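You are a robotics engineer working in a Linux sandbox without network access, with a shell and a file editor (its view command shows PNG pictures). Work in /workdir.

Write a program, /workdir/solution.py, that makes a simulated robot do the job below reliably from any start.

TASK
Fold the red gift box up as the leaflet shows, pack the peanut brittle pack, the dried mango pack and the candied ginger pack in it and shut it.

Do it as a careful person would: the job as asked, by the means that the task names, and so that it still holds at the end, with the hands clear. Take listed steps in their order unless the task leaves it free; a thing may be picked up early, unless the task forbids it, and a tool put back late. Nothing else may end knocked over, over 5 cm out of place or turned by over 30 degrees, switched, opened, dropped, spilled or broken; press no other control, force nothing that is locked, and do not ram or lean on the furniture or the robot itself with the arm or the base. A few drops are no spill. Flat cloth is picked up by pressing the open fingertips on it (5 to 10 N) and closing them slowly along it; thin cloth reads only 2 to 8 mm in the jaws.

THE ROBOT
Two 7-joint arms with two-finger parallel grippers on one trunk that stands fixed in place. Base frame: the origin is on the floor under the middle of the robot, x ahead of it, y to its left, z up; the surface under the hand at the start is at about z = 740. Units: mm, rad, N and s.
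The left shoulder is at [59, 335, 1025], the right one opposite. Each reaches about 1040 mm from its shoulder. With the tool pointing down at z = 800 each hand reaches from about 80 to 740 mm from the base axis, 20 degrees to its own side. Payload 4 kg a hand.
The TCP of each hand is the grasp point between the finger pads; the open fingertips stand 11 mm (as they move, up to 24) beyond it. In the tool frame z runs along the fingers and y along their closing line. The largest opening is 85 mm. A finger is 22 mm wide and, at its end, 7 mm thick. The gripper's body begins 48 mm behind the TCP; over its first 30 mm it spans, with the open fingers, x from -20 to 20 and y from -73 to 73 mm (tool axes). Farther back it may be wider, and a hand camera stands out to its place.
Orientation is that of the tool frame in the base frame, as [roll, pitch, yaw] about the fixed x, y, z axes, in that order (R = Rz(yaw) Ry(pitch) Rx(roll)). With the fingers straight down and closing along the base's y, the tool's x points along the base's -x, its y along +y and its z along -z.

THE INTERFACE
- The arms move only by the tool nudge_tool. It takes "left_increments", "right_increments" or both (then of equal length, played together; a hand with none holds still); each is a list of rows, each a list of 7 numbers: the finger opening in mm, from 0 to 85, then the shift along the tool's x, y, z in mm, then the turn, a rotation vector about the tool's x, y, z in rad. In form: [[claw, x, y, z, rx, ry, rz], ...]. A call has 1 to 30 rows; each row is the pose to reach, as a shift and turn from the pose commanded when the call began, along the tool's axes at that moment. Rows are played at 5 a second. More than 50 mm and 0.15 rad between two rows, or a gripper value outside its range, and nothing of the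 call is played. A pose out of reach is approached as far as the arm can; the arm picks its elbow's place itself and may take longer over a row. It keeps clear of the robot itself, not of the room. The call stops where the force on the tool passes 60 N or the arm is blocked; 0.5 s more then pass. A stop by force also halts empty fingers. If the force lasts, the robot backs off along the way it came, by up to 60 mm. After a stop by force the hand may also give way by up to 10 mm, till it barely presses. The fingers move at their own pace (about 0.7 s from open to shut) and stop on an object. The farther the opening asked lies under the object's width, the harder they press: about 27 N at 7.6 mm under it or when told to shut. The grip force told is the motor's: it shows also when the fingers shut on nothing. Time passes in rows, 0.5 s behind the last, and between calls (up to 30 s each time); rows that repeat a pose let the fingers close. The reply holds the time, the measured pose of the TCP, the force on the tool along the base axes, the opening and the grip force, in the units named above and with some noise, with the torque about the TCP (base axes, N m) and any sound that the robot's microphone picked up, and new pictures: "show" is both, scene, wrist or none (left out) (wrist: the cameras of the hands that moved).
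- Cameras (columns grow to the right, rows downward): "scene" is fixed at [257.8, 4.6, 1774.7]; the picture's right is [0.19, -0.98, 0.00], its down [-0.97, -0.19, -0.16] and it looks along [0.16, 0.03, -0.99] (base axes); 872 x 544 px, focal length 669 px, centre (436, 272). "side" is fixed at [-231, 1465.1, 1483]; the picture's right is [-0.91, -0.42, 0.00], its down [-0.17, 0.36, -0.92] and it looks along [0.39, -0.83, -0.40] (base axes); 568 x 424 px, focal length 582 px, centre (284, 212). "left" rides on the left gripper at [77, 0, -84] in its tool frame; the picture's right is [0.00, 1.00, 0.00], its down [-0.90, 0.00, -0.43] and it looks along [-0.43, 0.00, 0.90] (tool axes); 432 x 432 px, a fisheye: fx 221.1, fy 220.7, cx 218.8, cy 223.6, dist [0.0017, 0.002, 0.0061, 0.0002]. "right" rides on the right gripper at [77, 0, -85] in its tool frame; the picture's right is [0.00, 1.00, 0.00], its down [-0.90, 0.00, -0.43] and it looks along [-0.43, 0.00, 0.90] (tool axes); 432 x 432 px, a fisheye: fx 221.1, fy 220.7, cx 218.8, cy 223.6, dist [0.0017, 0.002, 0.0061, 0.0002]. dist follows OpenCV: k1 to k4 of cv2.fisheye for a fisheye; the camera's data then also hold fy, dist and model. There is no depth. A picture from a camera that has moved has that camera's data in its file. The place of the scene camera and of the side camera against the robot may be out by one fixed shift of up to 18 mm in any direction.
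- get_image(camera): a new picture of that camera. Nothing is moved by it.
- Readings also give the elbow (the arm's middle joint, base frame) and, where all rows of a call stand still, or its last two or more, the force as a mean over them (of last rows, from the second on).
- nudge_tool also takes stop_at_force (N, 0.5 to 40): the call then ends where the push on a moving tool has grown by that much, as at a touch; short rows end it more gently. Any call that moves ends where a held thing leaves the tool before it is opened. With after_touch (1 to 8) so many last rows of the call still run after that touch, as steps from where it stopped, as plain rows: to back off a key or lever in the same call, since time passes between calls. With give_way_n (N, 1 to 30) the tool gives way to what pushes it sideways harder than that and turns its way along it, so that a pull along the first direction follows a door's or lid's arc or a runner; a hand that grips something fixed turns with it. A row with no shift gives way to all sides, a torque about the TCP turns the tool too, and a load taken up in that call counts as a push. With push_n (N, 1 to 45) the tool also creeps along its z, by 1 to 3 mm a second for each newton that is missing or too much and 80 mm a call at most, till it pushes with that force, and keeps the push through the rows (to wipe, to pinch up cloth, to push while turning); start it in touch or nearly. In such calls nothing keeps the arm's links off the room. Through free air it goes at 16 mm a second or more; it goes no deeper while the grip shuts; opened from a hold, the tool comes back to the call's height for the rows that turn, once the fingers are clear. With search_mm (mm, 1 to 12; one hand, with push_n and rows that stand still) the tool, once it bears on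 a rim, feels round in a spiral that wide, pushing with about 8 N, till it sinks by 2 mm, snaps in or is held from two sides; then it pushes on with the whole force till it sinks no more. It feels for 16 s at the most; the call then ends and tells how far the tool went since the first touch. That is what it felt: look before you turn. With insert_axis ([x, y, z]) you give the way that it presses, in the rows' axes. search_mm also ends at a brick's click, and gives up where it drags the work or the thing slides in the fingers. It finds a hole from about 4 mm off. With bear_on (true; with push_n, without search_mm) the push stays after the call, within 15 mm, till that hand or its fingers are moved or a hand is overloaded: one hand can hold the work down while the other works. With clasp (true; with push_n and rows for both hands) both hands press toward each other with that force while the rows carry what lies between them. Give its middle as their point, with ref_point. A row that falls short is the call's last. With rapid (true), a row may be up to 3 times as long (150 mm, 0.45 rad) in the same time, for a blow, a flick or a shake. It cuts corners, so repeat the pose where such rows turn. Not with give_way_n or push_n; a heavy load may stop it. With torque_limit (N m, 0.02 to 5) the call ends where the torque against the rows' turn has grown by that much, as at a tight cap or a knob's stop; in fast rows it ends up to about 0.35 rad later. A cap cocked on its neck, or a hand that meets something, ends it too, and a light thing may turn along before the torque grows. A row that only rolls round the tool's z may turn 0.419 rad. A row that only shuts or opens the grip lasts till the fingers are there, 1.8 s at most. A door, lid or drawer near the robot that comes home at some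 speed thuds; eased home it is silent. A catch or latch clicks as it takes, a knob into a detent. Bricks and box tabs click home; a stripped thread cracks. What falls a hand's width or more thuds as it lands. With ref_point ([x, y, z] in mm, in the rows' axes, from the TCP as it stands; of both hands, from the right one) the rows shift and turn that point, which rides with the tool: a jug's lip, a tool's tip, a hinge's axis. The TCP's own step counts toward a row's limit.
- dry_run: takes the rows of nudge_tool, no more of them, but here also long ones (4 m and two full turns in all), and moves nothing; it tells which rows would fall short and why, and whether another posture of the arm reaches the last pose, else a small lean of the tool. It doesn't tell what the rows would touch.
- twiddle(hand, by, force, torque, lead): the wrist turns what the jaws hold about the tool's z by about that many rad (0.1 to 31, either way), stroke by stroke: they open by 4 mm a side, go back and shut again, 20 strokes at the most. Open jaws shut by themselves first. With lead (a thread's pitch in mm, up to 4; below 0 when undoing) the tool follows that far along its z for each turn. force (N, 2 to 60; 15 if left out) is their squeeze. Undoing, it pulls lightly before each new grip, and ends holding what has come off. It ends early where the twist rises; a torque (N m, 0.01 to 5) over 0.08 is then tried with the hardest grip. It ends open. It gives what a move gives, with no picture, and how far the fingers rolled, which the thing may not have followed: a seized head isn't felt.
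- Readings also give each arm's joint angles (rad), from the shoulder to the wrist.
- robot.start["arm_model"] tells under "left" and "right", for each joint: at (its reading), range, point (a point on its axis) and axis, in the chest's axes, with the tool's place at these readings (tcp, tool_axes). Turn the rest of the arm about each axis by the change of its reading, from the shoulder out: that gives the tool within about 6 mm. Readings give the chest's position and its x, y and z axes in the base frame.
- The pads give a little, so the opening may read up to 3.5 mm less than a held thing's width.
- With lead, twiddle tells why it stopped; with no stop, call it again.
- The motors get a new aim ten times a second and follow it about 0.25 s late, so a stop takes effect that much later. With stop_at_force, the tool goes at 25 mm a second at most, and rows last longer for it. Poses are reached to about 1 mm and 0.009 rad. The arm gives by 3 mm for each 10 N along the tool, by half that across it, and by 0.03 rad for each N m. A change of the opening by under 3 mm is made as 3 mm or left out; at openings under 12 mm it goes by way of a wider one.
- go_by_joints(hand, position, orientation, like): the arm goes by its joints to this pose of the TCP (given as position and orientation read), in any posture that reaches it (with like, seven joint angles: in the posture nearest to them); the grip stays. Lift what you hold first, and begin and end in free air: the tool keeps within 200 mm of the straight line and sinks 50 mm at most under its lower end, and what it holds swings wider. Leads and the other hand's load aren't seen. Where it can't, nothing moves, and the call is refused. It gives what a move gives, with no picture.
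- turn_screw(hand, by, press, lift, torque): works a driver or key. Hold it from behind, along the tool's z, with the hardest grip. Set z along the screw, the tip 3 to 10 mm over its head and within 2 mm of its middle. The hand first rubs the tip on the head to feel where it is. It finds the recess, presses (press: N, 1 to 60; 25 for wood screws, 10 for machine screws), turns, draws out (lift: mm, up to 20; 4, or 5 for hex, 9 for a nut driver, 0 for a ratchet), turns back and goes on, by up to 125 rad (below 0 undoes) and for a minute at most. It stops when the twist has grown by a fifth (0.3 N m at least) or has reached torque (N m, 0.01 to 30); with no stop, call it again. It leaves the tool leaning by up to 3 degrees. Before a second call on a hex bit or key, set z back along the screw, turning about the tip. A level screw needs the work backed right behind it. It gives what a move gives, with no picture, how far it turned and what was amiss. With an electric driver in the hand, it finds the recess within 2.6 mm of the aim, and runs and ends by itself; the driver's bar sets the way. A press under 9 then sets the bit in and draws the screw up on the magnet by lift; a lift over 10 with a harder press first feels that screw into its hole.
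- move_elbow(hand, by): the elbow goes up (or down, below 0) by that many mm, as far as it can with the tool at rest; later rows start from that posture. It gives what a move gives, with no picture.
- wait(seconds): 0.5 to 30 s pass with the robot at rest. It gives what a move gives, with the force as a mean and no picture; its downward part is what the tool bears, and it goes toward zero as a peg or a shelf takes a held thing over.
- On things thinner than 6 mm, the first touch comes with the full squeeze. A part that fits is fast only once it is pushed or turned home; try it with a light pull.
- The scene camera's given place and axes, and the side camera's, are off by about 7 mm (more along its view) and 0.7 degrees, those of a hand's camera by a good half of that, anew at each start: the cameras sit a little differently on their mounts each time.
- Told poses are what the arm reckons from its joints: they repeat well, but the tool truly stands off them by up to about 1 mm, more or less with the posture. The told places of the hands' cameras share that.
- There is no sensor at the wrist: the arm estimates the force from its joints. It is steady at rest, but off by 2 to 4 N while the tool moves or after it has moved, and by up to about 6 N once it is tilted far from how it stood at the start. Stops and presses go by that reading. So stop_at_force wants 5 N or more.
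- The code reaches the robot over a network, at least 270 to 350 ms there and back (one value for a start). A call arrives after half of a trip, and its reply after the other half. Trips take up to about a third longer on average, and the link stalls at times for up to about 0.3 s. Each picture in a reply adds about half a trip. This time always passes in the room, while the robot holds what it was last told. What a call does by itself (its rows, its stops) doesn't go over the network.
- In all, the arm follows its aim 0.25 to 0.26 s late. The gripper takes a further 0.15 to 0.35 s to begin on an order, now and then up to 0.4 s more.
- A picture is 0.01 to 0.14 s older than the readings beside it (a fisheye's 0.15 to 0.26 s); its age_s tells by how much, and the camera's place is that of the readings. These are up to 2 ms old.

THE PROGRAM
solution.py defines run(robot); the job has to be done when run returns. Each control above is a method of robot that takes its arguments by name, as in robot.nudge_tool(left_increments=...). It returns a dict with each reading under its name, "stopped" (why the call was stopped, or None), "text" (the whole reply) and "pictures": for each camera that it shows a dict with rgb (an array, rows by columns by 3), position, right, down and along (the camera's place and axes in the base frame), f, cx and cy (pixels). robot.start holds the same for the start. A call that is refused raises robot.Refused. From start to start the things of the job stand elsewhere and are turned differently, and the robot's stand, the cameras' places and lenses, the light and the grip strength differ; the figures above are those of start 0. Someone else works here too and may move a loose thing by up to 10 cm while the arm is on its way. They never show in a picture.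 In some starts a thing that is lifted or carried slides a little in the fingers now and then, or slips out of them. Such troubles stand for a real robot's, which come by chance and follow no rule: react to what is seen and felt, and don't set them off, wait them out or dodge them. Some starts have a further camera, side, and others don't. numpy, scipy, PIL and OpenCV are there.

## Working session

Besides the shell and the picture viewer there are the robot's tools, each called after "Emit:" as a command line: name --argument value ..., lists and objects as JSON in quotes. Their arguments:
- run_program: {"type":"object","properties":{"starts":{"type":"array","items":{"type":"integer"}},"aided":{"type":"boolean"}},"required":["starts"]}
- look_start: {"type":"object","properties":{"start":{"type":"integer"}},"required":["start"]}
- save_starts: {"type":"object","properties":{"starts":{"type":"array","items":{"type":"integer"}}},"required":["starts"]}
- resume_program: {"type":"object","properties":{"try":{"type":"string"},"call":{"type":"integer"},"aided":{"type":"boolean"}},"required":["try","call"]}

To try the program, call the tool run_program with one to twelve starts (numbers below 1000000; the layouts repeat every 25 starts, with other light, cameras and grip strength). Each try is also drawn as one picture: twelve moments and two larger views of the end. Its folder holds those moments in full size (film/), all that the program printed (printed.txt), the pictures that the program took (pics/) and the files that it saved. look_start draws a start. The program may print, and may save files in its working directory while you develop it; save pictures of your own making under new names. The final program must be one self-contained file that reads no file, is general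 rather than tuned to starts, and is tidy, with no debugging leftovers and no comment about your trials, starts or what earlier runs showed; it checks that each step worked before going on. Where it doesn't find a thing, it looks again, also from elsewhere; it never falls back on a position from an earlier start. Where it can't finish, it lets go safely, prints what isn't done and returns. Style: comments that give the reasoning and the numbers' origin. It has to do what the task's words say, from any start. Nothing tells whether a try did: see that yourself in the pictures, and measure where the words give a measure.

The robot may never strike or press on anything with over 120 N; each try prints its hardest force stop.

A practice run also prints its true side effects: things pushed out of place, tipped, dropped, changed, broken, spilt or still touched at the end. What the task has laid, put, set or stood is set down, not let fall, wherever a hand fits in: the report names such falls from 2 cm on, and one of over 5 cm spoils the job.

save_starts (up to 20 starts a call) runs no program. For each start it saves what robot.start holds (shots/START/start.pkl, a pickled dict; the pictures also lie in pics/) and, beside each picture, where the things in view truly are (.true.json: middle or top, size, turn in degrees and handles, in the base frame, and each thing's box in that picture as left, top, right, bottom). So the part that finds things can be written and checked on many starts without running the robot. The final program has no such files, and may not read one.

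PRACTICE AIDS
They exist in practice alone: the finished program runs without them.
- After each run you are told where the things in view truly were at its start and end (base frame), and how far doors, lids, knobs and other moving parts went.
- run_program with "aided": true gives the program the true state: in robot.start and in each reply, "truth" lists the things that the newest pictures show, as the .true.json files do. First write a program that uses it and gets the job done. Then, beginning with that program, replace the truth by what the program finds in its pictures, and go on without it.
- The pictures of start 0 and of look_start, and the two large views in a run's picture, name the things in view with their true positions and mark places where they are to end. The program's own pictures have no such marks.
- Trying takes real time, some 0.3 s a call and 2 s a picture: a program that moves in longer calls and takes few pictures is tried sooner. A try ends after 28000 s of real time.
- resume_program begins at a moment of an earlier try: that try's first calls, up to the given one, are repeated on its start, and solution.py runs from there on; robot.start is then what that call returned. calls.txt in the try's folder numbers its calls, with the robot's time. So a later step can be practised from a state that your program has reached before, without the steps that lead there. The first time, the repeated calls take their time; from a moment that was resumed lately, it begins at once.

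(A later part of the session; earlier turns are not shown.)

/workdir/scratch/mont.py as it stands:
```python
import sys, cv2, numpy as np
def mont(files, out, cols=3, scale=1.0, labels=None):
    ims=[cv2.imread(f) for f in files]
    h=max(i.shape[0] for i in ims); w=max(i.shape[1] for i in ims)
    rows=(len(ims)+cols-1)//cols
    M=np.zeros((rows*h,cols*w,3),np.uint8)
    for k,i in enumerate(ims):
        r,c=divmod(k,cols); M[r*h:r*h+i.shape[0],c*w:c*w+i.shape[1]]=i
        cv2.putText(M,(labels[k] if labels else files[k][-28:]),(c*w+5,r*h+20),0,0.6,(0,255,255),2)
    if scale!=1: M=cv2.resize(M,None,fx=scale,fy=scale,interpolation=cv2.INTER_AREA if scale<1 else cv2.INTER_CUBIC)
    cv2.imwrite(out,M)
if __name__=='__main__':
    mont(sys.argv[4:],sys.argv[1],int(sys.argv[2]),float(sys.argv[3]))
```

View /workdir/scratch/m.png

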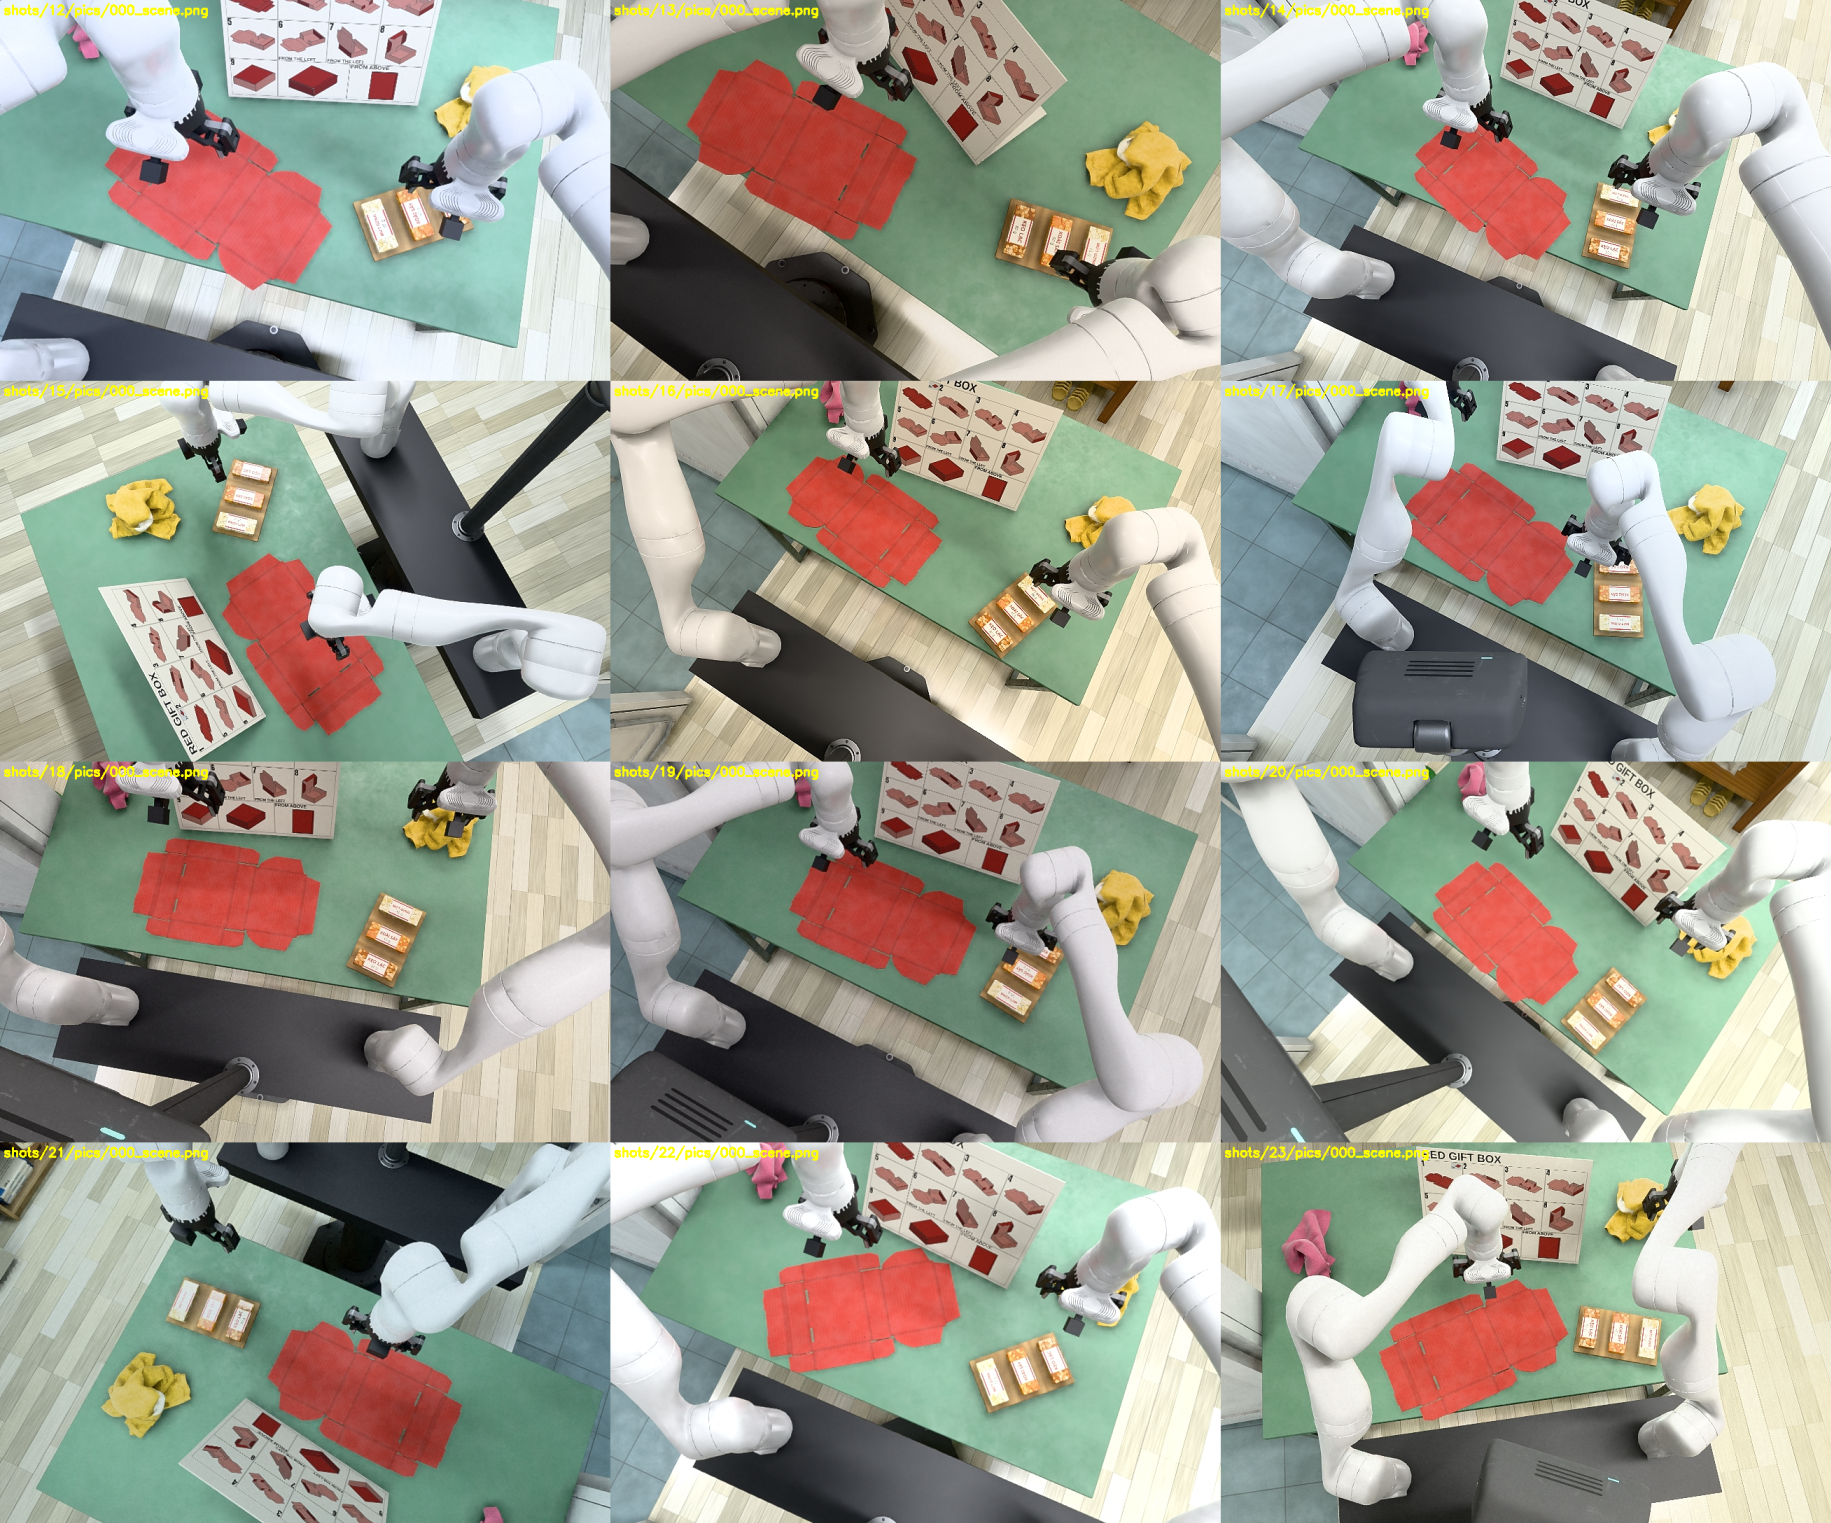

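```bash
cd /workdir; python3 - <<'EOF'
import json,glob,pickle
for s in range(30):
    T={}
    for f in glob.glob(f'shots/{s}/pics/*.true.json'):
        for t in json.load(open(f))['things']: T[t['name']]=t
    d=pickle.load(open(f'shots/{s}/start.pkl','rb'))
    b=T['red gift box']; p=T['dried mango pack']; l=T.get('gift box leaflet',{})
    print(s,b['centre'],b['size'],b['yaw'],'| mango',p['centre'],p['yaw'],p['size'],'| leaf',l.get('centre'),l.get('yaw'),len(d['pictures']), len(T), d['chest position'][2], d['left_position'],d['right_position'])
names=set()
for f in glob.glob('shots/*/pics/*.true.json'):
    for t in json.load(open(f))['things']: names.add(t['name'])
print(names)
seen=set()
for s in range(30):
  for f in glob.glob(f'shots/{s}/pics/*.true.json'):
    for t in json.load(open(f))['things']:
        if t['name'] not in seen:
            seen.add(t['name']); print(s,t)
EOF
```

```text
0 [404.0, 297.0, 741.0] [183.0, 148.0, 3.0] -175.0 | mango [459.0, -213.0, 758.0] 163.0 [105.0, 42.0, 20.0] | leaf [726.0, 165.0, 873.0] -91.0 4 16 1024.8 [484.0, 246.5, 1022.4] [525.0, -139.7, 1018.1]
1 [509.0, 187.0, 741.0] [183.0, 148.0, 3.0] -159.0 | mango [579.0, -239.0, 758.0] 74.0 [105.0, 42.0, 20.0] | leaf None None 4 16 1024.7 [526.2, 136.1, 996.3] [471.5, -271.0, 1063.5]
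2 [337.0, 224.0, 741.0] [183.0, 148.0, 3.0] 4.0 | mango [363.0, -157.0, 758.0] -113.0 [105.0, 42.0, 20.0] | leaf [674.0, 181.0, 873.0] -109.0 4 16 1024.9 [486.6, 239.8, 1013.1] [505.7, -198.5, 987.1]
3 [492.0, 104.0, 741.0] [183.0, 148.0, 3.0] 179.0 | mango [539.0, -338.0, 758.0] -119.0 [105.0, 42.0, 20.0] | leaf None None 4 16 1024.6 [447.9, 103.7, 1077.4] [546.4, -317.0, 972.6]
4 [354.0, 330.0, 741.0] [183.0, 148.0, 3.0] 1.0 | mango [329.0, -164.0, 758.0] -50.0 [105.0, 42.0, 20.0] | leaf [661.0, 122.0, 873.0] -107.0 4 16 1024.9 [490.6, 390.4, 983.5] [373.9, -39.0, 1056.9]
5 [461.0, 304.0, 741.0] [183.0, 148.0, 3.0] 179.0 | mango [508.0, -180.0, 758.0] -159.0 [105.0, 42.0, 20.0] | leaf [749.0, 218.0, 873.0] -79.0 4 16 1024.8 [496.8, 220.1, 1021.5] [440.2, -133.0, 1052.2]
6 [449.0, 204.0, 741.0] [183.0, 148.0, 3.0] -167.0 | mango [416.0, -224.0, 758.0] -103.0 [105.0, 42.0, 20.0] | leaf None None 4 16 1024.8 [436.0, 145.8, 1079.3] [494.0, -227.1, 1007.7]
7 [465.0, 237.0, 741.0] [183.0, 148.0, 3.0] 164.0 | mango [464.0, -170.0, 758.0] 75.0 [105.0, 42.0, 20.0] | leaf None None 4 16 1024.8 [496.9, 219.8, 974.0] [496.3, -222.5, 1059.9]
8 [399.0, 265.0, 741.0] [183.0, 148.0, 3.0] 162.0 | mango [398.0, -219.0, 758.0] 17.0 [105.0, 42.0, 20.0] | leaf [679.0, 132.0, 873.0] -95.0 4 16 1024.9 [501.6, 208.9, 1004.5] [493.7, -227.1, 993.2]
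9 [393.0, 239.0, 741.0] [183.0, 148.0, 3.0] 163.0 | mango [444.0, -217.0, 758.0] -176.0 [105.0, 42.0, 20.0] | leaf [660.0, 81.0, 873.0] -99.0 4 16 1024.9 [430.5, 162.0, 1065.3] [414.6, -199.0, 1076.3]
10 [408.0, 193.0, 741.0] [183.0, 148.0, 3.0] -176.0 | mango [436.0, -269.0, 758.0] 39.0 [105.0, 42.0, 20.0] | leaf [709.0, 102.0, 873.0] -98.0 4 16 1024.9 [502.9, 206.0, 1032.8] [485.4, -244.1, 1035.8]
11 [508.0, 188.0, 741.0] [183.0, 148.0, 3.0] -160.0 | mango [443.0, -239.0, 758.0] 151.0 [105.0, 42.0, 20.0] | leaf None None 4 16 1024.9 [498.3, 216.7, 973.1] [469.5, -273.5, 1011.0]
12 [476.0, 207.0, 741.0] [183.0, 148.0, 3.0] 161.0 | mango [508.0, -257.0, 758.0] 33.0 [105.0, 42.0, 20.0] | leaf None None 4 16 1025.0 [440.4, 130.6, 1069.2] [483.1, -249.3, 993.6]
13 [432.0, 92.0, 741.0] [183.0, 148.0, 3.0] 8.0 | mango [555.0, -404.0, 758.0] -162.0 [105.0, 42.0, 20.0] | leaf [759.0, -13.0, 873.0] -109.0 4 16 1024.8 [542.7, 22.5, 1074.1] [467.7, -418.1, 1068.7]
14 [436.0, 214.0, 741.0] [183.0, 148.0, 3.0] 160.0 | mango [442.0, -201.0, 758.0] -83.0 [105.0, 42.0, 20.0] | leaf None None 4 16 1024.8 [428.8, 164.6, 1056.7] [422.1, -182.5, 1072.2]
15 [481.0, 146.0, 741.0] [183.0, 148.0, 3.0] -168.0 | mango [469.0, -330.0, 758.0] -39.0 [105.0, 42.0, 20.0] | leaf None None 4 16 1024.8 [445.9, 113.9, 1035.3] [514.8, -358.1, 976.6]
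16 [502.0, 254.0, 741.0] [183.0, 148.0, 3.0] -7.0 | mango [477.0, -202.0, 758.0] -109.0 [105.0, 42.0, 20.0] | leaf None None 4 16 1024.8 [562.5, 277.2, 976.1] [493.6, -226.4, 989.0]
17 [434.0, 312.0, 741.0] [183.0, 148.0, 3.0] 169.0 | mango [420.0, -138.0, 758.0] 115.0 [105.0, 42.0, 20.0] | leaf None None 4 16 1024.8 [558.0, 415.7, 1033.4] [373.8, -41.5, 1077.0]
18 [389.0, 187.0, 741.0] [183.0, 148.0, 3.0] -179.0 | mango [337.0, -305.0, 758.0] -107.0 [105.0, 42.0, 20.0] | leaf [668.0, 91.0, 873.0] -85.0 4 16 1024.9 [438.4, 139.7, 1079.1] [530.6, -334.0, 1010.6]
19 [492.0, 180.0, 741.0] [183.0, 148.0, 3.0] -177.0 | mango [513.0, -275.0, 758.0] 83.0 [105.0, 42.0, 20.0] | leaf None None 4 16 1024.8 [507.0, 194.7, 1008.1] [499.8, -213.5, 1004.6]
20 [345.0, 207.0, 741.0] [183.0, 148.0, 3.0] 171.0 | mango [322.0, -219.0, 758.0] 83.0 [105.0, 42.0, 20.0] | leaf None None 4 16 1024.7 [426.2, 173.0, 1066.1] [496.2, -222.3, 1021.8]
21 [612.0, 246.0, 741.0] [183.0, 148.0, 3.0] 178.0 | mango [576.0, -259.0, 758.0] -175.0 [105.0, 42.0, 20.0] | leaf None None 4 16 1024.7 [526.2, 135.6, 1007.0] [481.4, -252.0, 1016.6]
22 [378.0, 314.0, 741.0] [183.0, 148.0, 3.0] -147.0 | mango [409.0, -161.0, 758.0] 42.0 [105.0, 42.0, 20.0] | leaf [709.0, 141.0, 873.0] -96.0 4 16 1024.7 [468.9, 274.5, 1027.7] [519.8, -160.0, 983.8]
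23 [348.0, 150.0, 741.0] [183.0, 148.0, 3.0] -164.0 | mango [339.0, -286.0, 758.0] 162.0 [105.0, 42.0, 20.0] | leaf [696.0, -33.0, 873.0] -103.0 4 16 1024.8 [459.5, 31.6, 979.6] [514.1, -383.2, 1060.3]
24 [452.0, 236.0, 741.0] [183.0, 148.0, 3.0] 164.0 | mango [413.0, -175.0, 758.0] 74.0 [105.0, 42.0, 20.0] | leaf [718.0, 64.0, 873.0] -91.0 4 16 1024.7 [506.6, 196.4, 1054.4] [544.2, -312.0, 993.8]
25 [404.0, 297.0, 741.0] [183.0, 148.0, 3.0] -175.0 | mango [459.0, -213.0, 758.0] 163.0 [105.0, 42.0, 20.0] | leaf [726.0, 165.0, 873.0] -91.0 4 16 1024.9 [496.4, 221.3, 1029.8] [528.4, -126.7, 1011.3]
26 [509.0, 187.0, 741.0] [183.0, 148.0, 3.0] -159.0 | mango [579.0, -239.0, 758.0] 74.0 [105.0, 42.0, 20.0] | leaf None None 4 16 1024.8 [520.4, 156.3, 1018.7] [482.0, -251.0, 1003.5]
27 [337.0, 224.0, 741.0] [183.0, 148.0, 3.0] 4.0 | mango [363.0, -157.0, 758.0] -113.0 [105.0, 42.0, 20.0] | leaf [674.0, 181.0, 873.0] -109.0 4 16 1024.8 [469.7, 273.2, 1072.1] [504.0, -202.4, 1034.0]
28 [492.0, 104.0, 741.0] [183.0, 148.0, 3.0] 179.0 | mango [539.0, -338.0, 758.0] -119.0 [105.0, 42.0, 20.0] | leaf None None 4 16 1024.8 [532.1, 110.8, 1012.2] [478.8, -382.4, 1060.0]
29 [354.0, 330.0, 741.0] [183.0, 148.0, 3.0] 1.0 | mango [329.0, -164.0, 758.0] -50.0 [105.0, 42.0, 20.0] | leaf [661.0, 122.0, 873.0] -107.0 4 16 1024.9 [463.5, 284.1, 1065.8] [449.0, -98.2, 1059.5]
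{'red gift box right side', 'gift box leaflet', 'red gift box right lid wing', 'red gift box right back ear', 'red gift box inside', 'red gift box left back ear', 'peanut brittle pack', 'red gift box left side', 'candied ginger pack', 'red gift box lid', 'red gift box', 'yellow t-shirt', 'red gift box front wall', 'sweets board', 'red gift box wall top', 'red gift box inner wall', 'red gift box back wall', 'red gift box left lid wing', 'dried mango pack', 'red gift box left front ear', 'red gift box lid flap', 'red gift box right front ear'}
0 {'name': 'red gift box', 'centre': [404.0, 297.0, 741.0], 'size': [183.0, 148.0, 3.0], 'yaw': -175.0, 'tilt': 0, 'foot_top_z': [740.0, 743.0], 'box': [198, 246, 285, 284]}
0 {'name': 'peanut brittle pack', 'centre': [481.0, -138.0, 758.0], 'size': [105.0, 42.0, 20.0], 'yaw': 163.0, 'tilt': 0, 'foot_top_z': [748.0, 768.0], 'box': [269, 187, 301, 204]}
0 {'name': 'red gift box inside', 'top': [404.0, 295.0, 743.0], 'size': [156.0, 111.0], 'yaw': -175.0}
0 {'name': 'dried mango pack', 'centre': [459.0, -213.0, 758.0], 'size': [105.0, 42.0, 20.0], 'yaw': 163.0, 'tilt': 0, 'foot_top_z': [748.0, 768.0], 'box': [284, 181, 316, 197]}
0 {'name': 'candied ginger pack', 'centre': [436.0, -288.0, 758.0], 'size': [105.0, 42.0, 20.0], 'yaw': 163.0, 'tilt': 0, 'foot_top_z': [748.0, 768.0], 'box': [299, 175, 330, 190]}
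0 {'name': 'red gift box left back ear', 'centre': [527.0, 209.0, 741.0], 'handles': [[519.0, 188.0, 741.0]], 'moves': 'turns', 'axis': [-1.0, -0.08, 0.0], 'pivot': [525.0, 236.0, 741.0], 'now': 0.0, 'shut_open': [90.0, 0.0], 'box': [207, 236, 229, 246]}
0 {'name': 'red gift box left side', 'centre': [519.0, 306.0, 741.0], 'moves': 'turns', 'axis': [0.08, -1.0, 0.0], 'pivot': [495.0, 304.0, 741.0], 'now': 0.0, 'shut_open': [90.0, 0.0], 'box': [181, 244, 222, 271]}
0 {'name': 'sweets board', 'centre': [459.0, -213.0, 744.0], 'size': [130.0, 220.0, 8.0], 'yaw': 163.0, 'tilt': 0, 'foot_top_z': [740.0, 748.0], 'box': [263, 182, 335, 209]}
0 {'name': 'red gift box back wall', 'centre': [412.0, 199.0, 741.0], 'moves': 'turns', 'axis': [-1.0, -0.08, 0.0], 'pivot': [410.0, 223.0, 741.0], 'now': -0.0, 'shut_open': [90.0, 0.0], 'box': [223, 239, 291, 257]}
0 {'name': 'red gift box left lid wing', 'centre': [524.0, 112.0, 741.0], 'handles': [[539.0, 102.0, 741.0]], 'moves': 'turns', 'axis': [0.08, -1.0, 0.0], 'pivot': [506.0, 113.0, 741.0], 'now': 0.0, 'shut_open': [90.0, 0.0], 'box': [226, 220, 249, 238]}
0 {'name': 'gift box leaflet', 'centre': [726.0, 165.0, 873.0], 'size': [420.0, 193.0, 265.0], 'yaw': -91.0, 'tilt': 0, 'foot_top_z': [740.0, 1005.0], 'box': [93, 118, 231, 260]}
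0 {'name': 'red gift box lid', 'centre': [419.0, 106.0, 741.0], 'moves': 'turns', 'axis': [-1.0, -0.08, 0.0], 'pivot': [414.0, 175.0, 741.0], 'now': -0.0, 'shut_open': [90.0, 0.0], 'box': [232, 220, 306, 249]}
0 {'name': 'red gift box left front ear', 'centre': [511.0, 406.0, 741.0], 'handles': [[500.0, 428.0, 741.0]], 'moves': 'turns', 'axis': [1.0, 0.08, 0.0], 'pivot': [514.0, 377.0, 741.0], 'now': -0.0, 'shut_open': [90.0, 0.0], 'box': [174, 268, 197, 283]}
0 {'name': 'red gift box front wall', 'centre': [396.0, 395.0, 741.0], 'moves': 'turns', 'axis': [1.0, 0.08, 0.0], 'pivot': [398.0, 371.0, 741.0], 'now': -0.0, 'shut_open': [90.0, 0.0], 'box': [188, 271, 265, 295]}
0 {'name': 'red gift box lid flap', 'centre': [426.0, 18.0, 741.0], 'handles': [[427.0, 6.0, 741.0]], 'moves': 'turns', 'axis': [-1.0, -0.08, 0.0], 'pivot': [424.0, 38.0, 741.0], 'now': 0.0, 'shut_open': [90.0, 0.0], 'box': [252, 215, 304, 228]}
0 {'name': 'red gift box right back ear', 'centre': [297.0, 191.0, 741.0], 'handles': [[302.0, 171.0, 741.0]], 'moves': 'turns', 'axis': [-1.0, -0.08, 0.0], 'pivot': [294.0, 217.0, 741.0], 'now': 0.0, 'shut_open': [90.0, 0.0], 'box': [286, 249, 305, 261]}
1 {'name': 'red gift box right side', 'centre': [401.0, 145.0, 741.0], 'moves': 'turns', 'axis': [-0.36, 0.93, 0.0], 'pivot': [424.0, 154.0, 741.0], 'now': 0.0, 'shut_open': [90.0, 0.0], 'box': [97, 251, 185, 283]}
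1 {'name': 'red gift box right lid wing', 'centre': [481.0, -32.0, 741.0], 'handles': [[472.0, -48.0, 741.0]], 'moves': 'turns', 'axis': [-0.36, 0.93, 0.0], 'pivot': [497.0, -23.0, 741.0], 'now': 0.0, 'shut_open': [90.0, 0.0], 'box': [214, 277, 287, 308]}
1 {'name': 'red gift box wall top', 'centre': [463.0, 304.0, 741.0], 'moves': 'turns', 'axis': [0.93, 0.36, 0.0], 'pivot': [465.0, 301.0, 741.0], 'now': -0.0, 'shut_open': [90.0, 0.0], 'box': [95, 211, 164, 244]}
1 {'name': 'red gift box right front ear', 'centre': [365.0, 238.0, 741.0], 'handles': [[361.0, 261.0, 741.0]], 'moves': 'turns', 'axis': [0.93, 0.36, 0.0], 'pivot': [375.0, 211.0, 741.0], 'now': -0.0, 'shut_open': [90.0, 0.0], 'box': [76, 244, 116, 262]}
2 {'name': 'yellow t-shirt', 'centre': [691.0, -267.0, 772.0], 'corners': [[597.0, -325.0, 748.0], [762.0, -351.0, 752.0], [788.0, -226.0, 743.0], [650.0, -157.0, 752.0]], 'top_z': 852.0, 'own_corners': [[589.0, -294.0, 742.0], [678.0, -309.0, 741.0], [764.0, -339.0, 743.0], [653.0, -174.0, 741.0]], 'lies_open': 0.23, 'neck': [787.0, -233.0, 749.0], 'box': [198, 117, 241, 167]}
2 {'name': 'red gift box inner wall', 'centre': [347.0, 72.0, 741.0], 'handles': [[349.0, 56.0, 741.0]], 'moves': 'turns', 'axis': [-1.0, -0.07, 0.0], 'pivot': [346.0, 95.0, 741.0], 'now': 0.0, 'shut_open': [90.0, 0.0], 'box': [265, 207, 355, 220]}
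```

```bash
cd /workdir; python3 - <<'EOF'
import cv2,numpy as np
a=cv2.imread('shots/2/pics/000_scene.png')[0:210,215:540]
b=cv2.imread('shots/12/pics/000_scene.png')[0:160,315:620]
c=cv2.imread('shots/8/pics/000_scene.png')[20:200,270:530]
d=cv2.imread('shots/3/pics/000_scene.png')[0:250,430:720]
ims=[cv2.resize(i,None,fx=3,fy=3,interpolation=cv2.INTER_CUBIC) for i in (a,b,c,d)]
M=np.zeros((1400,1950,3),np.uint8)
for i,(y,x) in zip(ims,[(0,0),(0,980),(640,0),(640,980)]):
    M[y:y+i.shape[0],x:x+i.shape[1]]=i
cv2.imwrite('scratch/m.png',M)
EOF
```

```text
(no output)
```

View /workdir/scratch/m.png

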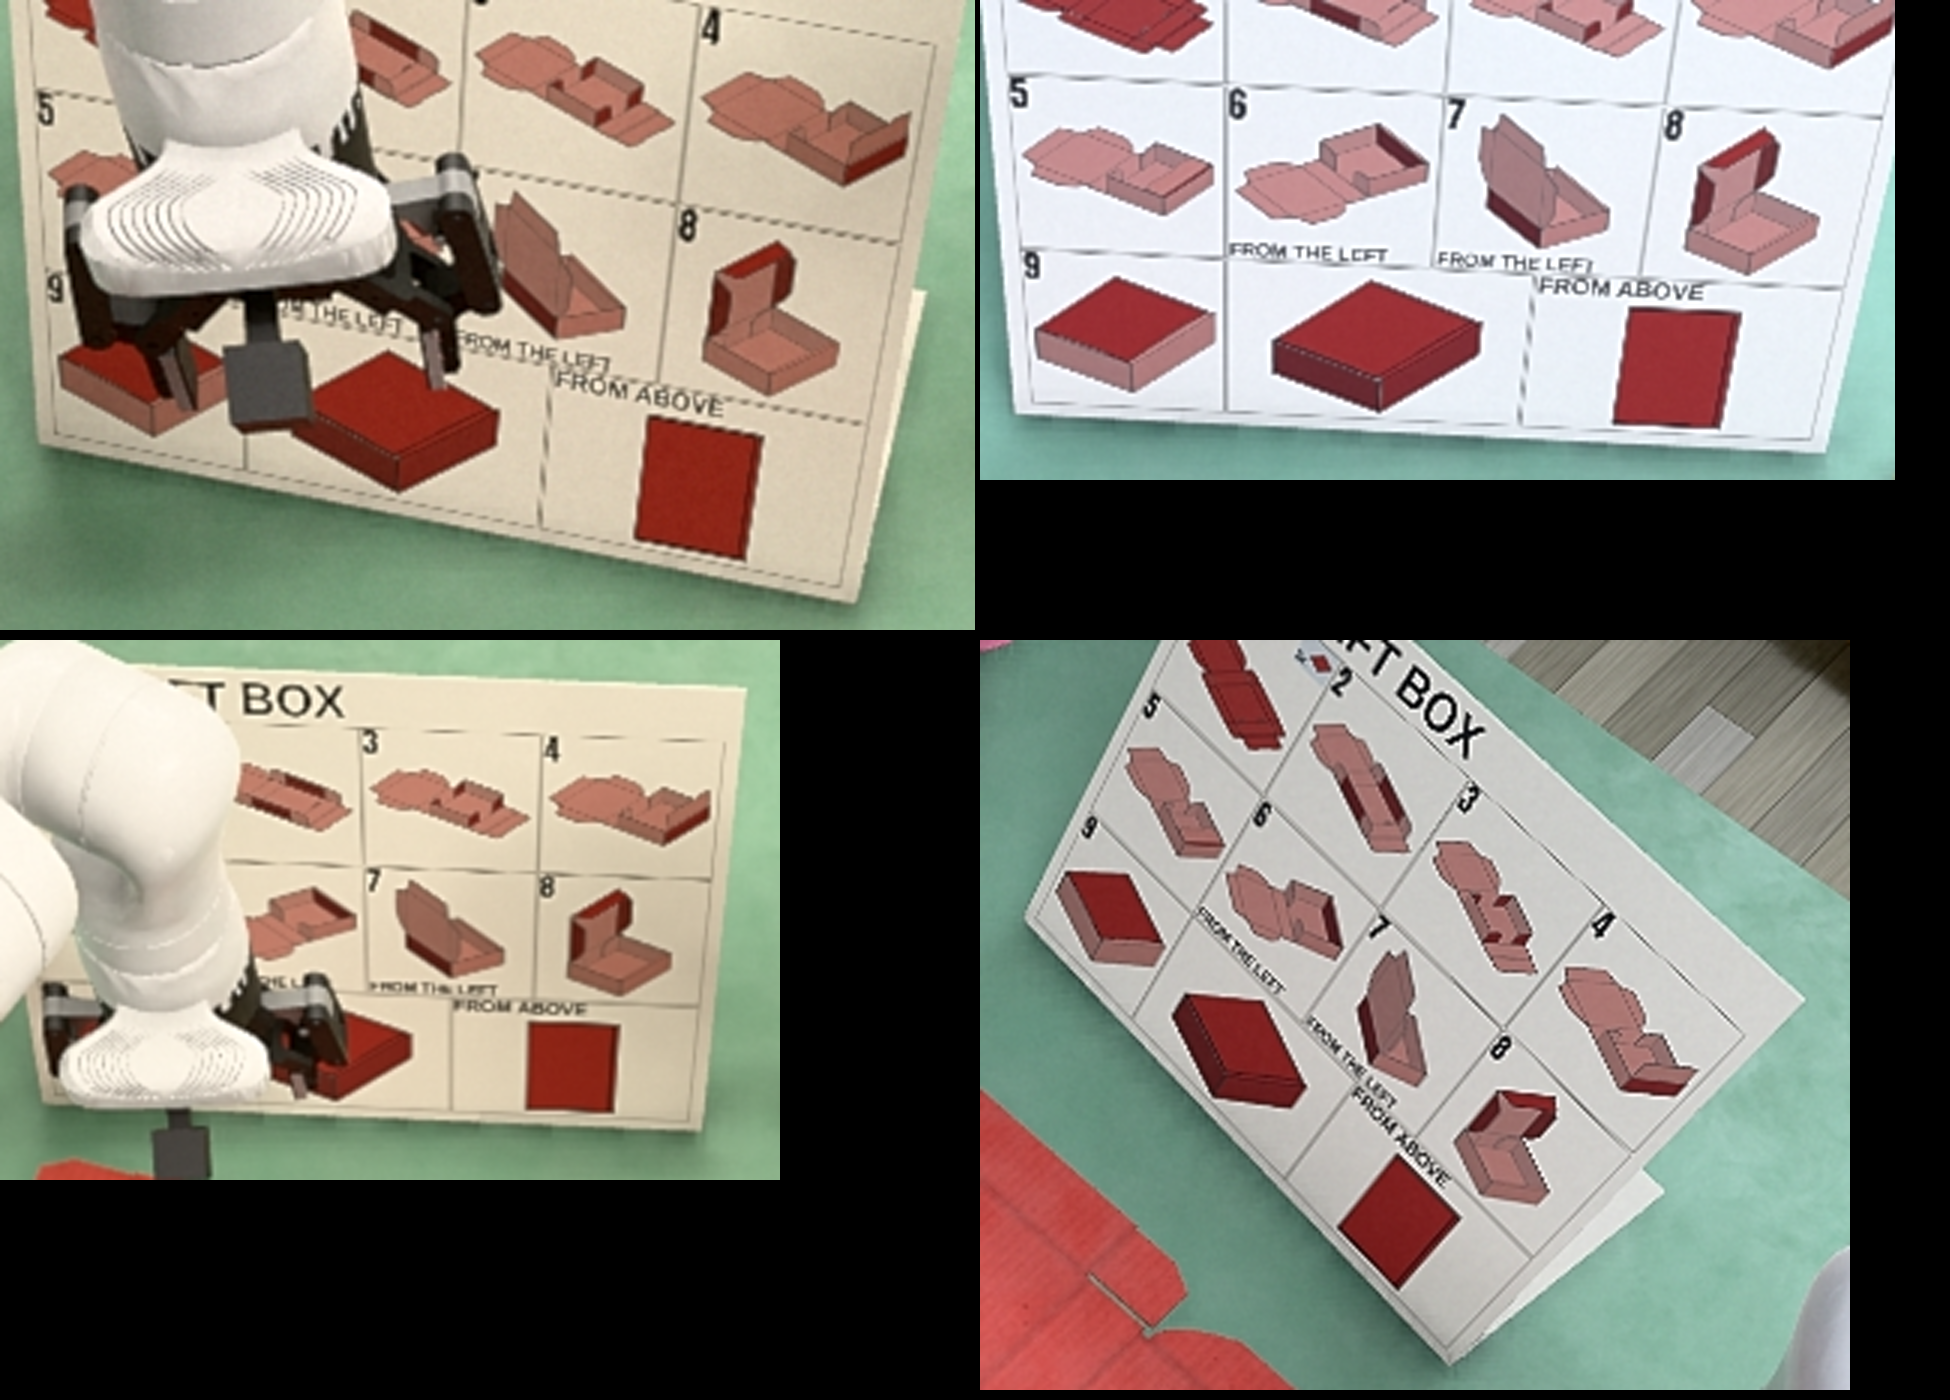

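```bash
mkdir -p /workdir/dev && cd /workdir/dev && cat > lib0.py <<'EOF'
import numpy as np, cv2, json, pickle, time
from scipy.spatial.transform import Rotation as Rot, Slerp
np.set_printoptions(precision=1, suppress=True, linewidth=160)
HANDS=('left','right')
def rot(axis,deg):
    a=np.array(axis,float); return Rot.from_rotvec(a/np.linalg.norm(a)*np.radians(deg)).as_matrix()
def unit(v):
    v=np.array(v,float); return v/np.linalg.norm(v)
def frame(z,x):
    z=unit(z); x=np.array(x,float); x=unit(x-z*(x@z)); return np.column_stack([x,np.cross(z,x),z])
DOWN=frame([0,0,-1],[-1,0,0])
class Rig:
    def __init__(s,robot):
        s.robot=robot; s.r=robot.start; s.n=0; s.truth={}
        s.cmd={h:s.meas(h) for h in HANDS}
        s.grip={h:float(np.clip(s.r[h+'_opening'],0,85)) for h in HANDS}
        s.note(s.r)
    def note(s,r):
        for t in r.get('truth',[]) or []:
            s.truth[t['name'].replace('red gift box ','')]=t
    def meas(s,h):
        return np.array(s.r[h+'_position'],float),Rot.from_euler('xyz',s.r[h+'_orientation']).as_matrix()
    def force(s,h): return np.array(s.r[h+'_contact_force'],float)
    def path(s,h,way,step=45,turn=0.14):
        p,R=s.cmd[h]; g=s.grip[h]; out=[]
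        for w in way:
            q,Q=np.array(w[0],float),w[1]; g2=w[2] if len(w)>2 and w[2] is not None else g
            rv=Rot.from_matrix(R.T@Q).as_rotvec()
            n=max(1,int(np.ceil(max(np.linalg.norm(q-p)/step,np.linalg.norm(rv)/turn)-1e-6)))
            for k in range(1,n+1):
                out.append((p+(q-p)*k/n,R@Rot.from_rotvec(rv*k/n).as_matrix(),g2))
            p,R,g=q,Q,g2
        return out
    def play(s,paths,show=None,**kw):
        n=max(len(p) for p in paths.values())
        paths={h:p+[p[-1]]*(n-len(p)) for h,p in paths.items()}
        for i in range(0,n,30):
            args={}
            for h,P in paths.items():
                p,R=s.cmd[h]
                args[h+'_increments']=[[float(g),*map(float,R.T@(q-p)),*map(float,Rot.from_matrix(R.T@Q).as_rotvec())] for q,Q,g in P[i:i+30]]
            if show and i+30>=n: args['show']=show
            s.r=s.robot.nudge_tool(**args,**kw); s.n+=1; s.note(s.r)
            for h,P in paths.items():
                q,Q,g=P[i:i+30][-1]; s.grip[h]=g
                s.cmd[h]=(q,Q) if not (s.r['stopped'] or 'push_n' in kw or 'give_way_n' in kw) else s.meas(h)
            if s.r['stopped']:
                print('  STOP',s.r['stopped']); break
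        return s.r
    def go(s,step=45,turn=0.14,show=None,left=None,right=None,**kw):
        P={h:s.path(h,w,step,turn) for h,w in (('left',left),('right',right)) if w}
        return s.play(P,show,**kw)
    def move(s,h,way,**kw): return s.go(**{h:way},**kw)
    def pic(s,cam):
        r=s.robot.get_image(camera=cam); s.note(r); s.n+=1; return r['pictures'][cam]
    def say(s,tag=''):
        for h in HANDS:
            p,R=s.meas(h); print('  ',tag,h,'pos',p,'err',p-s.cmd[h][0],'roterr %.1f'%np.degrees(Rot.from_matrix(R.T@s.cmd[h][1]).magnitude()),'F',s.force(h),'open',s.r[h+'_opening'],'t',s.r['clock'])
    def angles(s,tag=''):
        b=s.truth.get('red gift box',{})
        print(tag,'call',s.n,'box',b.get('centre'),b.get('yaw'),b.get('tilt'),{k:t['now'] for k,t in s.truth.items() if 'now' in t})
EOF
cat > e1.py <<'EOF'
def run(robot):
    g=Rig(robot)
    print(g.r.get('truth'))
    R=rot([0,1,0],-37.5)@DOWN
    along=R@np.array([-0.43,0,0.9]); print(along)
    c=np.array([697,165,873.]); up=np.array([0.454,0,0.891])
    g.go(right=[([450,-350,1050],DOWN,85)])
    for du,dy in ((70,130),(70,0),(70,-130),(-20,-130),(-20,0),(-20,130)):
        cam=c+up*du+np.array([0,dy,0])-165*along
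        r=g.go(left=[(cam-R@np.array([77,0,-84]),R,85)]*3,show='wrist'); g.say()
    print(r['text'])
    # straight down on the blank
    R=rot([0,1,0],25.5)@DOWN
    for y in (400,290,180,70):
        cam=np.array([410,y,740+200.])
        r=g.go(left=[(cam-R@np.array([77,0,-84]),R,85)]*3,show='wrist'); g.say()
    g.go(left=[([450,600,1050],DOWN,0)],show='both')
    print(g.r['text']); print(g.r.keys())
    g.angles()
    print(json.dumps(g.truth))
EOF
cat lib0.py e1.py > ../solution.py
```

```text
(no output)
```

Emit:
run_program --starts '[0]' --aided true

```text
start 0: the program ran to its end; ended at 28 s after 12 calls; force stops 0; side effects: none; picture: runs/003_start0/film.png
truly, at the start (base frame, mm): red gift box middle [404.0, 297.0, 741.0], turned -175.0 degrees; peanut brittle pack middle [481.0, -138.0, 758.0], turned 163.0 degrees; red gift box inside top [404.0, 295.0, 743.0], turned -175.0 degrees; dried mango pack middle [459.0, -213.0, 758.0], turned 163.0 degrees; candied ginger pack middle [436.0, -288.0, 758.0], turned 163.0 degrees; red gift box left back ear middle [527.0, 209.0, 741.0], turned to 0.0 degrees (shut 90.0, open 0.0); red gift box left side middle [519.0, 306.0, 741.0], turned to 0.0 degrees (shut 90.0, open 0.0); sweets board middle [459.0, -213.0, 744.0], turned 163.0 degrees; red gift box back wall middle [412.0, 199.0, 741.0], turned to -0.0 degrees (shut 90.0, open 0.0); red gift box left lid wing middle [524.0, 112.0, 741.0], turned to 0.0 degrees (shut 90.0, open 0.0); gift box leaflet middle [726.0, 165.0, 873.0], turned -91.0 degrees; red gift box lid middle [419.0, 106.0, 741.0], turned to -0.0 degrees (shut 90.0, open 0.0); red gift box left front ear middle [511.0, 406.0, 741.0], turned to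 -0.0 degrees (shut 90.0, open 0.0); red gift box front wall middle [396.0, 395.0, 741.0], turned to -0.0 degrees (shut 90.0, open 0.0); red gift box lid flap middle [426.0, 18.0, 741.0], turned to 0.0 degrees (shut 90.0, open 0.0); red gift box right back ear middle [297.0, 191.0, 741.0], turned to 0.0 degrees (shut 90.0, open 0.0)
truly, at the end (base frame, mm): red gift box middle [404.0, 297.0, 741.0], turned -175.0 degrees; peanut brittle pack middle [481.0, -138.0, 758.0], turned 163.0 degrees; red gift box inside top [404.0, 295.0, 743.0], turned -175.0 degrees; dried mango pack middle [459.0, -213.0, 758.0], turned 163.0 degrees; candied ginger pack middle [436.0, -288.0, 758.0], turned 163.0 degrees; sweets board middle [459.0, -213.0, 744.0], turned 163.0 degrees; red gift box inner wall middle [392.0, 449.0, 741.0], turned to 0.0 degrees (shut 90.0, open 0.0); red gift box wall top middle [394.0, 422.0, 741.0], turned to -0.0 degrees (shut 90.0, open 0.0); red gift box left front ear middle [511.0, 406.0, 741.0], turned to -0.0 degrees (shut 90.0, open 0.0); red gift box front wall middle [396.0, 395.0, 741.0], turned to -0.0 degrees (shut 90.0, open 0.0); pink napkin middle [733.0, 648.0, 759.0], its own corners [[714.0, 592.0, 741.0], [627.0, 624.0, 757.0], [683.0, 693.0, 741.0], [859.0, 598.0, 746.0]], 26% lying open; yellow t-shirt middle [741.0, -267.0, 772.0], its own corners (two of the hem, then the upper outer ends) [[639.0, -294.0, 742.0], [728.0, -309.0, 741.0], [814.0, -339.0, 743.0], [703.0, -174.0, 741.0]], the middle of its top edge [837.0, -233.0, 749.0], 23% lying open; red gift box right front ear middle [281.0, 388.0, 741.0], turned to -0.0 degrees (shut 90.0, open 0.0); red gift box left side middle [519.0, 306.0, 741.0], turned to 0.0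 degrees (shut 90.0, open 0.0)
truly, parts that move: red gift box left back ear turns from 90 (shut) to 0 (open) degrees: 0 at the start, 0 to 0 on the way, 0 at the end; red gift box left side turns from 90 (shut) to 0 (open) degrees: 0 at the start, 0 to 0 on the way, 0 at the end; red gift box back wall turns from 90 (shut) to 0 (open) degrees: -0 at the start, -0 to -0 on the way, -0 at the end; red gift box left lid wing turns from 90 (shut) to 0 (open) degrees: 0 at the start, 0 to 0 on the way, 0 at the end; red gift box lid turns from 90 (shut) to 0 (open) degrees: -0 at the start, -0 to -0 on the way, -0 at the end; red gift box left front ear turns from 90 (shut) to 0 (open) degrees: -0 at the start, -0 to -0 on the way, -0 at the end; red gift box front wall turns from 90 (shut) to 0 (open) degrees: -0 at the start, -0 to -0 on the way, -0 at the end; red gift box lid flap turns from 90 (shut) to 0 (open) degrees: 0 at the start, 0 to 0 on the way, 0 at the end
ut_open": [90.0, 0.0]}, "front wall": {"name": "red gift box front wall", "centre": [396.0, 395.0, 741.0], "moves": "turns", "axis": [1.0, 0.08, 0.0], "pivot": [398.0, 371.0, 741.0], "now": -0.0, "shut_open": [90.0, 0.0]}, "lid flap": {"name": "red gift box lid flap", "centre": [426.0, 18.0, 741.0], "handles": [[427.0, 6.0, 741.0]], "moves": "turns", "axis": [-1.0, -0.08, 0.0], "pivot": [424.0, 38.0, 741.0], "now": 0.0, "shut_open": [90.0, 0.0]}, "right back ear": {"name": "red gift box right back ear", "centre": [297.0, 191.0, 741.0], "handles": [[302.0, 171.0, 741.0]], "moves": "turns", "axis": [-1.0, -0.08, 0.0], "pivot": [294.0, 217.0, 741.0], "now": 0.0, "shut_open": [90.0, 0.0]}, "wall top": {"name": "red gift box wall top", "centre": [394.0, 422.0, 741.0], "moves": "turns", "axis": [1.0, 0.08,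 0.0], "pivot": [394.0, 419.0, 741.0], "now": -0.0, "shut_open": [90.0, 0.0]}, "yellow t-shirt": {"name": "yellow t-shirt", "centre": [741.0, -267.0, 772.0], "corners": [[647.0, -325.0, 748.0], [812.0, -351.0, 752.0], [838.0, -226.0, 743.0], [700.0, -157.0, 752.0]], "top_z": 852.0, "own_corners": [[639.0, -294.0, 742.0], [728.0, -309.0, 741.0], [814.0, -339.0, 743.0], [703.0, -174.0, 741.0]], "lies_open": 0.23, "neck": [837.0, -233.0, 749.0]}, "right lid wing": {"name": "red gift box right lid wing", "centre": [314.0, 95.0, 741.0], "handles": [[302.0, 83.0, 741.0]], "moves": "turns", "axis": [-0.08, 1.0, 0.0], "pivot": [332.0, 100.0, 741.0], "now": 0.0, "shut_open": [90.0, 0.0]}, "inner wall": {"name": "red gift box inner wall", "centre": [392.0, 449.0, 741.0], "handles": [[391.0, 465.0, 741.0]], "moves": "turns", "axis": [1.0, 0.08, 0.0], "pivot": [394.0, 426.0, 741.0], "now": 0.0, "shut_open": [90.0, 0.0]}, "right front ear": {"name": "red gift box right front ear", "centre": [281.0, 388.0, 741.0], "handles": [[283.0, 411.0, 741.0]], "moves": "turns", "axis": [1.0, 0.08, 0.0], "pivot": [283.0, 358.0, 741.0], "now": -0.0, "shut_open": [90.0, 0.0]}, "right side": {"name": "red gift box right side", "centre": [289.0, 288.0, 741.0], "moves": "turns", "axis": [-0.08, 1.0, 0.0], "pivot": [313.0, 290.0, 741.0], "now": 0.0, "shut_open": [90.0, 0.0]}, "pink napkin": {"name": "pink napkin", "centre": [733.0, 648.0, 759.0], "corners": [[691.0, 706.0, 741.0], [640.0, 602.0, 750.0], [859.0, 598.0, 746.0], [852.0, 676.0, 749.0]], "top_z": 802.0, "own_corners": [[714.0, 592.0, 741.0], [627.0, 624.0, 757.0], [683.0, 693.0, 741.0], [859.0, 598.0, 746.0]], "lies_open": 0.26}}
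```

```bash
cd /workdir; ls runs/003_start0 runs/003_start0/pics runs/003_start0/film; cat runs/003_start0/calls.txt | cut -c1-200; grep -v '^\[{\|^{' runs/003_start0/printed.txt | cut -c1-250 | grep -v right | head -50; python3 scratch/mont.py scratch/m.png 3 1.5 $(ls runs/003_start0/pics/*left.png | head -6)
```

```text
runs/003_start0:
calls.txt
film
film.png
pics
printed.txt
solution.py

runs/003_start0/film:
00_0s.png
01_6s.png
02_6s.png
03_12s.png
04_12s.png
05_17s.png
06_17s.png
07_24s.png
08_24s.png
09_28s.png
10_28s.png
11_28s.png

runs/003_start0/pics:
000_left.json
000_left.png
000_right.json
000_right.png
000_scene.json
000_scene.png
000_side.json
000_side.png
002_left.json
002_left.png
003_left.json
003_left.png
005_left.json
005_left.png
006_left.json
006_left.png
007_left.json
007_left.png
009_left.json
009_left.png
010_left.json
010_left.png
012_left.json
012_left.png
013_left.json
013_left.png
014_left.json
014_left.png
016_left.json
016_left.png
016_scene.json
016_scene.png
1 2.1 s nudge_tool
2 4.3 s nudge_tool
3 6.3 s nudge_tool
4 8.3 s nudge_tool
5 10.1 s nudge_tool
6 12.2 s nudge_tool
7 14.2 s nudge_tool
8 17.5 s nudge_tool
9 19.4 s nudge_tool
10 21.5 s nudge_tool
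11 23.6 s nudge_tool
12 28.0 s nudge_tool
[ 0.9  0.  -0.5]
    left pos [693.8 294.7 989.8] err [-0.5 -0.3 -0.4] roterr 0.4 F [ 0.3  0.2 -1. ] open 85.1 t 4.3
    left pos [694.5 164.9 989.6] err [ 0.2 -0.1 -0.6] roterr 0.2 F [-0.4 -2.4 -2.2] open 85.1 t 6.3
    left pos [694.3  34.8 989.6] err [-0.  -0.2 -0.6] roterr 0.2 F [ 0.7 -0.7  0.3] open 85.1 t 8.3
    left pos [653.4  35.6 909.7] err [-0.1  0.6 -0.3] roterr 0.2 F [ 0.3 -1.1 -1.6] open 85.1 t 10.1
    left pos [652.8 165.5 909.8] err [-0.7  0.5 -0.2] roterr 0.2 F [ 0.1 -0.6 -1.2] open 85.1 t 12.2
    left pos [653.3 295.1 910.1] err [-0.2  0.1  0.1] roterr 0.2 F [ 0.7 -1.6 -1.9] open 85.1 t 14.2
clock: 14.2
left_position: [653.3, 295.1, 910.1]
left_orientation: [-3.141, 0.658, -3.14]
left_contact_force: [0.7, -1.6, -1.9]
left_mean force: [1.45, -1.15, -2.31]
left_wrist_torque: [0.35, -0.21, 0.18]
left_opening: 85.1
left_grasp_force: 0.1
left_joint angles: [0.051, 0.501, -0.047, 1.934, 0.981, 0.089, 2.103]
left_elbow: [261.9, 324.8, 1394.0]
left joints allow a turn about the tool's z of: [1.222, -6.283]
chest position: [-0.1, -0.1, 1024.8]
chest axes: [[1.0, 0.0, 0.0], [0.0, 1.0, 0.0], [0.0, 0.0, 1.0]]
    left pos [443.4 400.  831. ] err [ 0.1  0.  -0. ] roterr 0.1 F [1.5 0.8 0.9] open 85.1 t 17.5
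    left pos [443.  289.8 831. ] err [-0.3 -0.2 -0. ] roterr 0.1 F [0.6 2.6 1.9] open 85.1 t 19.4
    left pos [443.4 180.  830.8] err [ 0.1  0.  -0.2] roterr 0.1 F [-0.3  1.9  0.1] open 85.1 t 21.5
    left pos [443.3  69.6 830.5] err [-0.  -0.4 -0.5] roterr 0.1 F [0.8 1.7 0.7] open 85.1 t 23.6
clock: 28.0
left_position: [450.9, 598.8, 1049.8]
left_orientation: [-3.14, 0.0, -3.138]
left_contact_force: [0.9, 0.6, 0.6]
left_wrist_torque: [-0.17, 0.09, -0.02]
left_opening: 0.0
left_grasp_force: 21.7
left_joint angles: [-1.267, 0.841, -1.529, 1.309, 0.85, 1.714, 3.056]
left_elbow: [141.9, 628.8, 1310.1]
left joints allow a turn about the tool's z of: [0.175, -6.283]
chest position: [-0.1, -0.1, 1024.8]
chest axes: [[1.0, 0.0, 0.0], [0.0, 1.0, 0.0], [0.0, 0.0, 1.0]]
```

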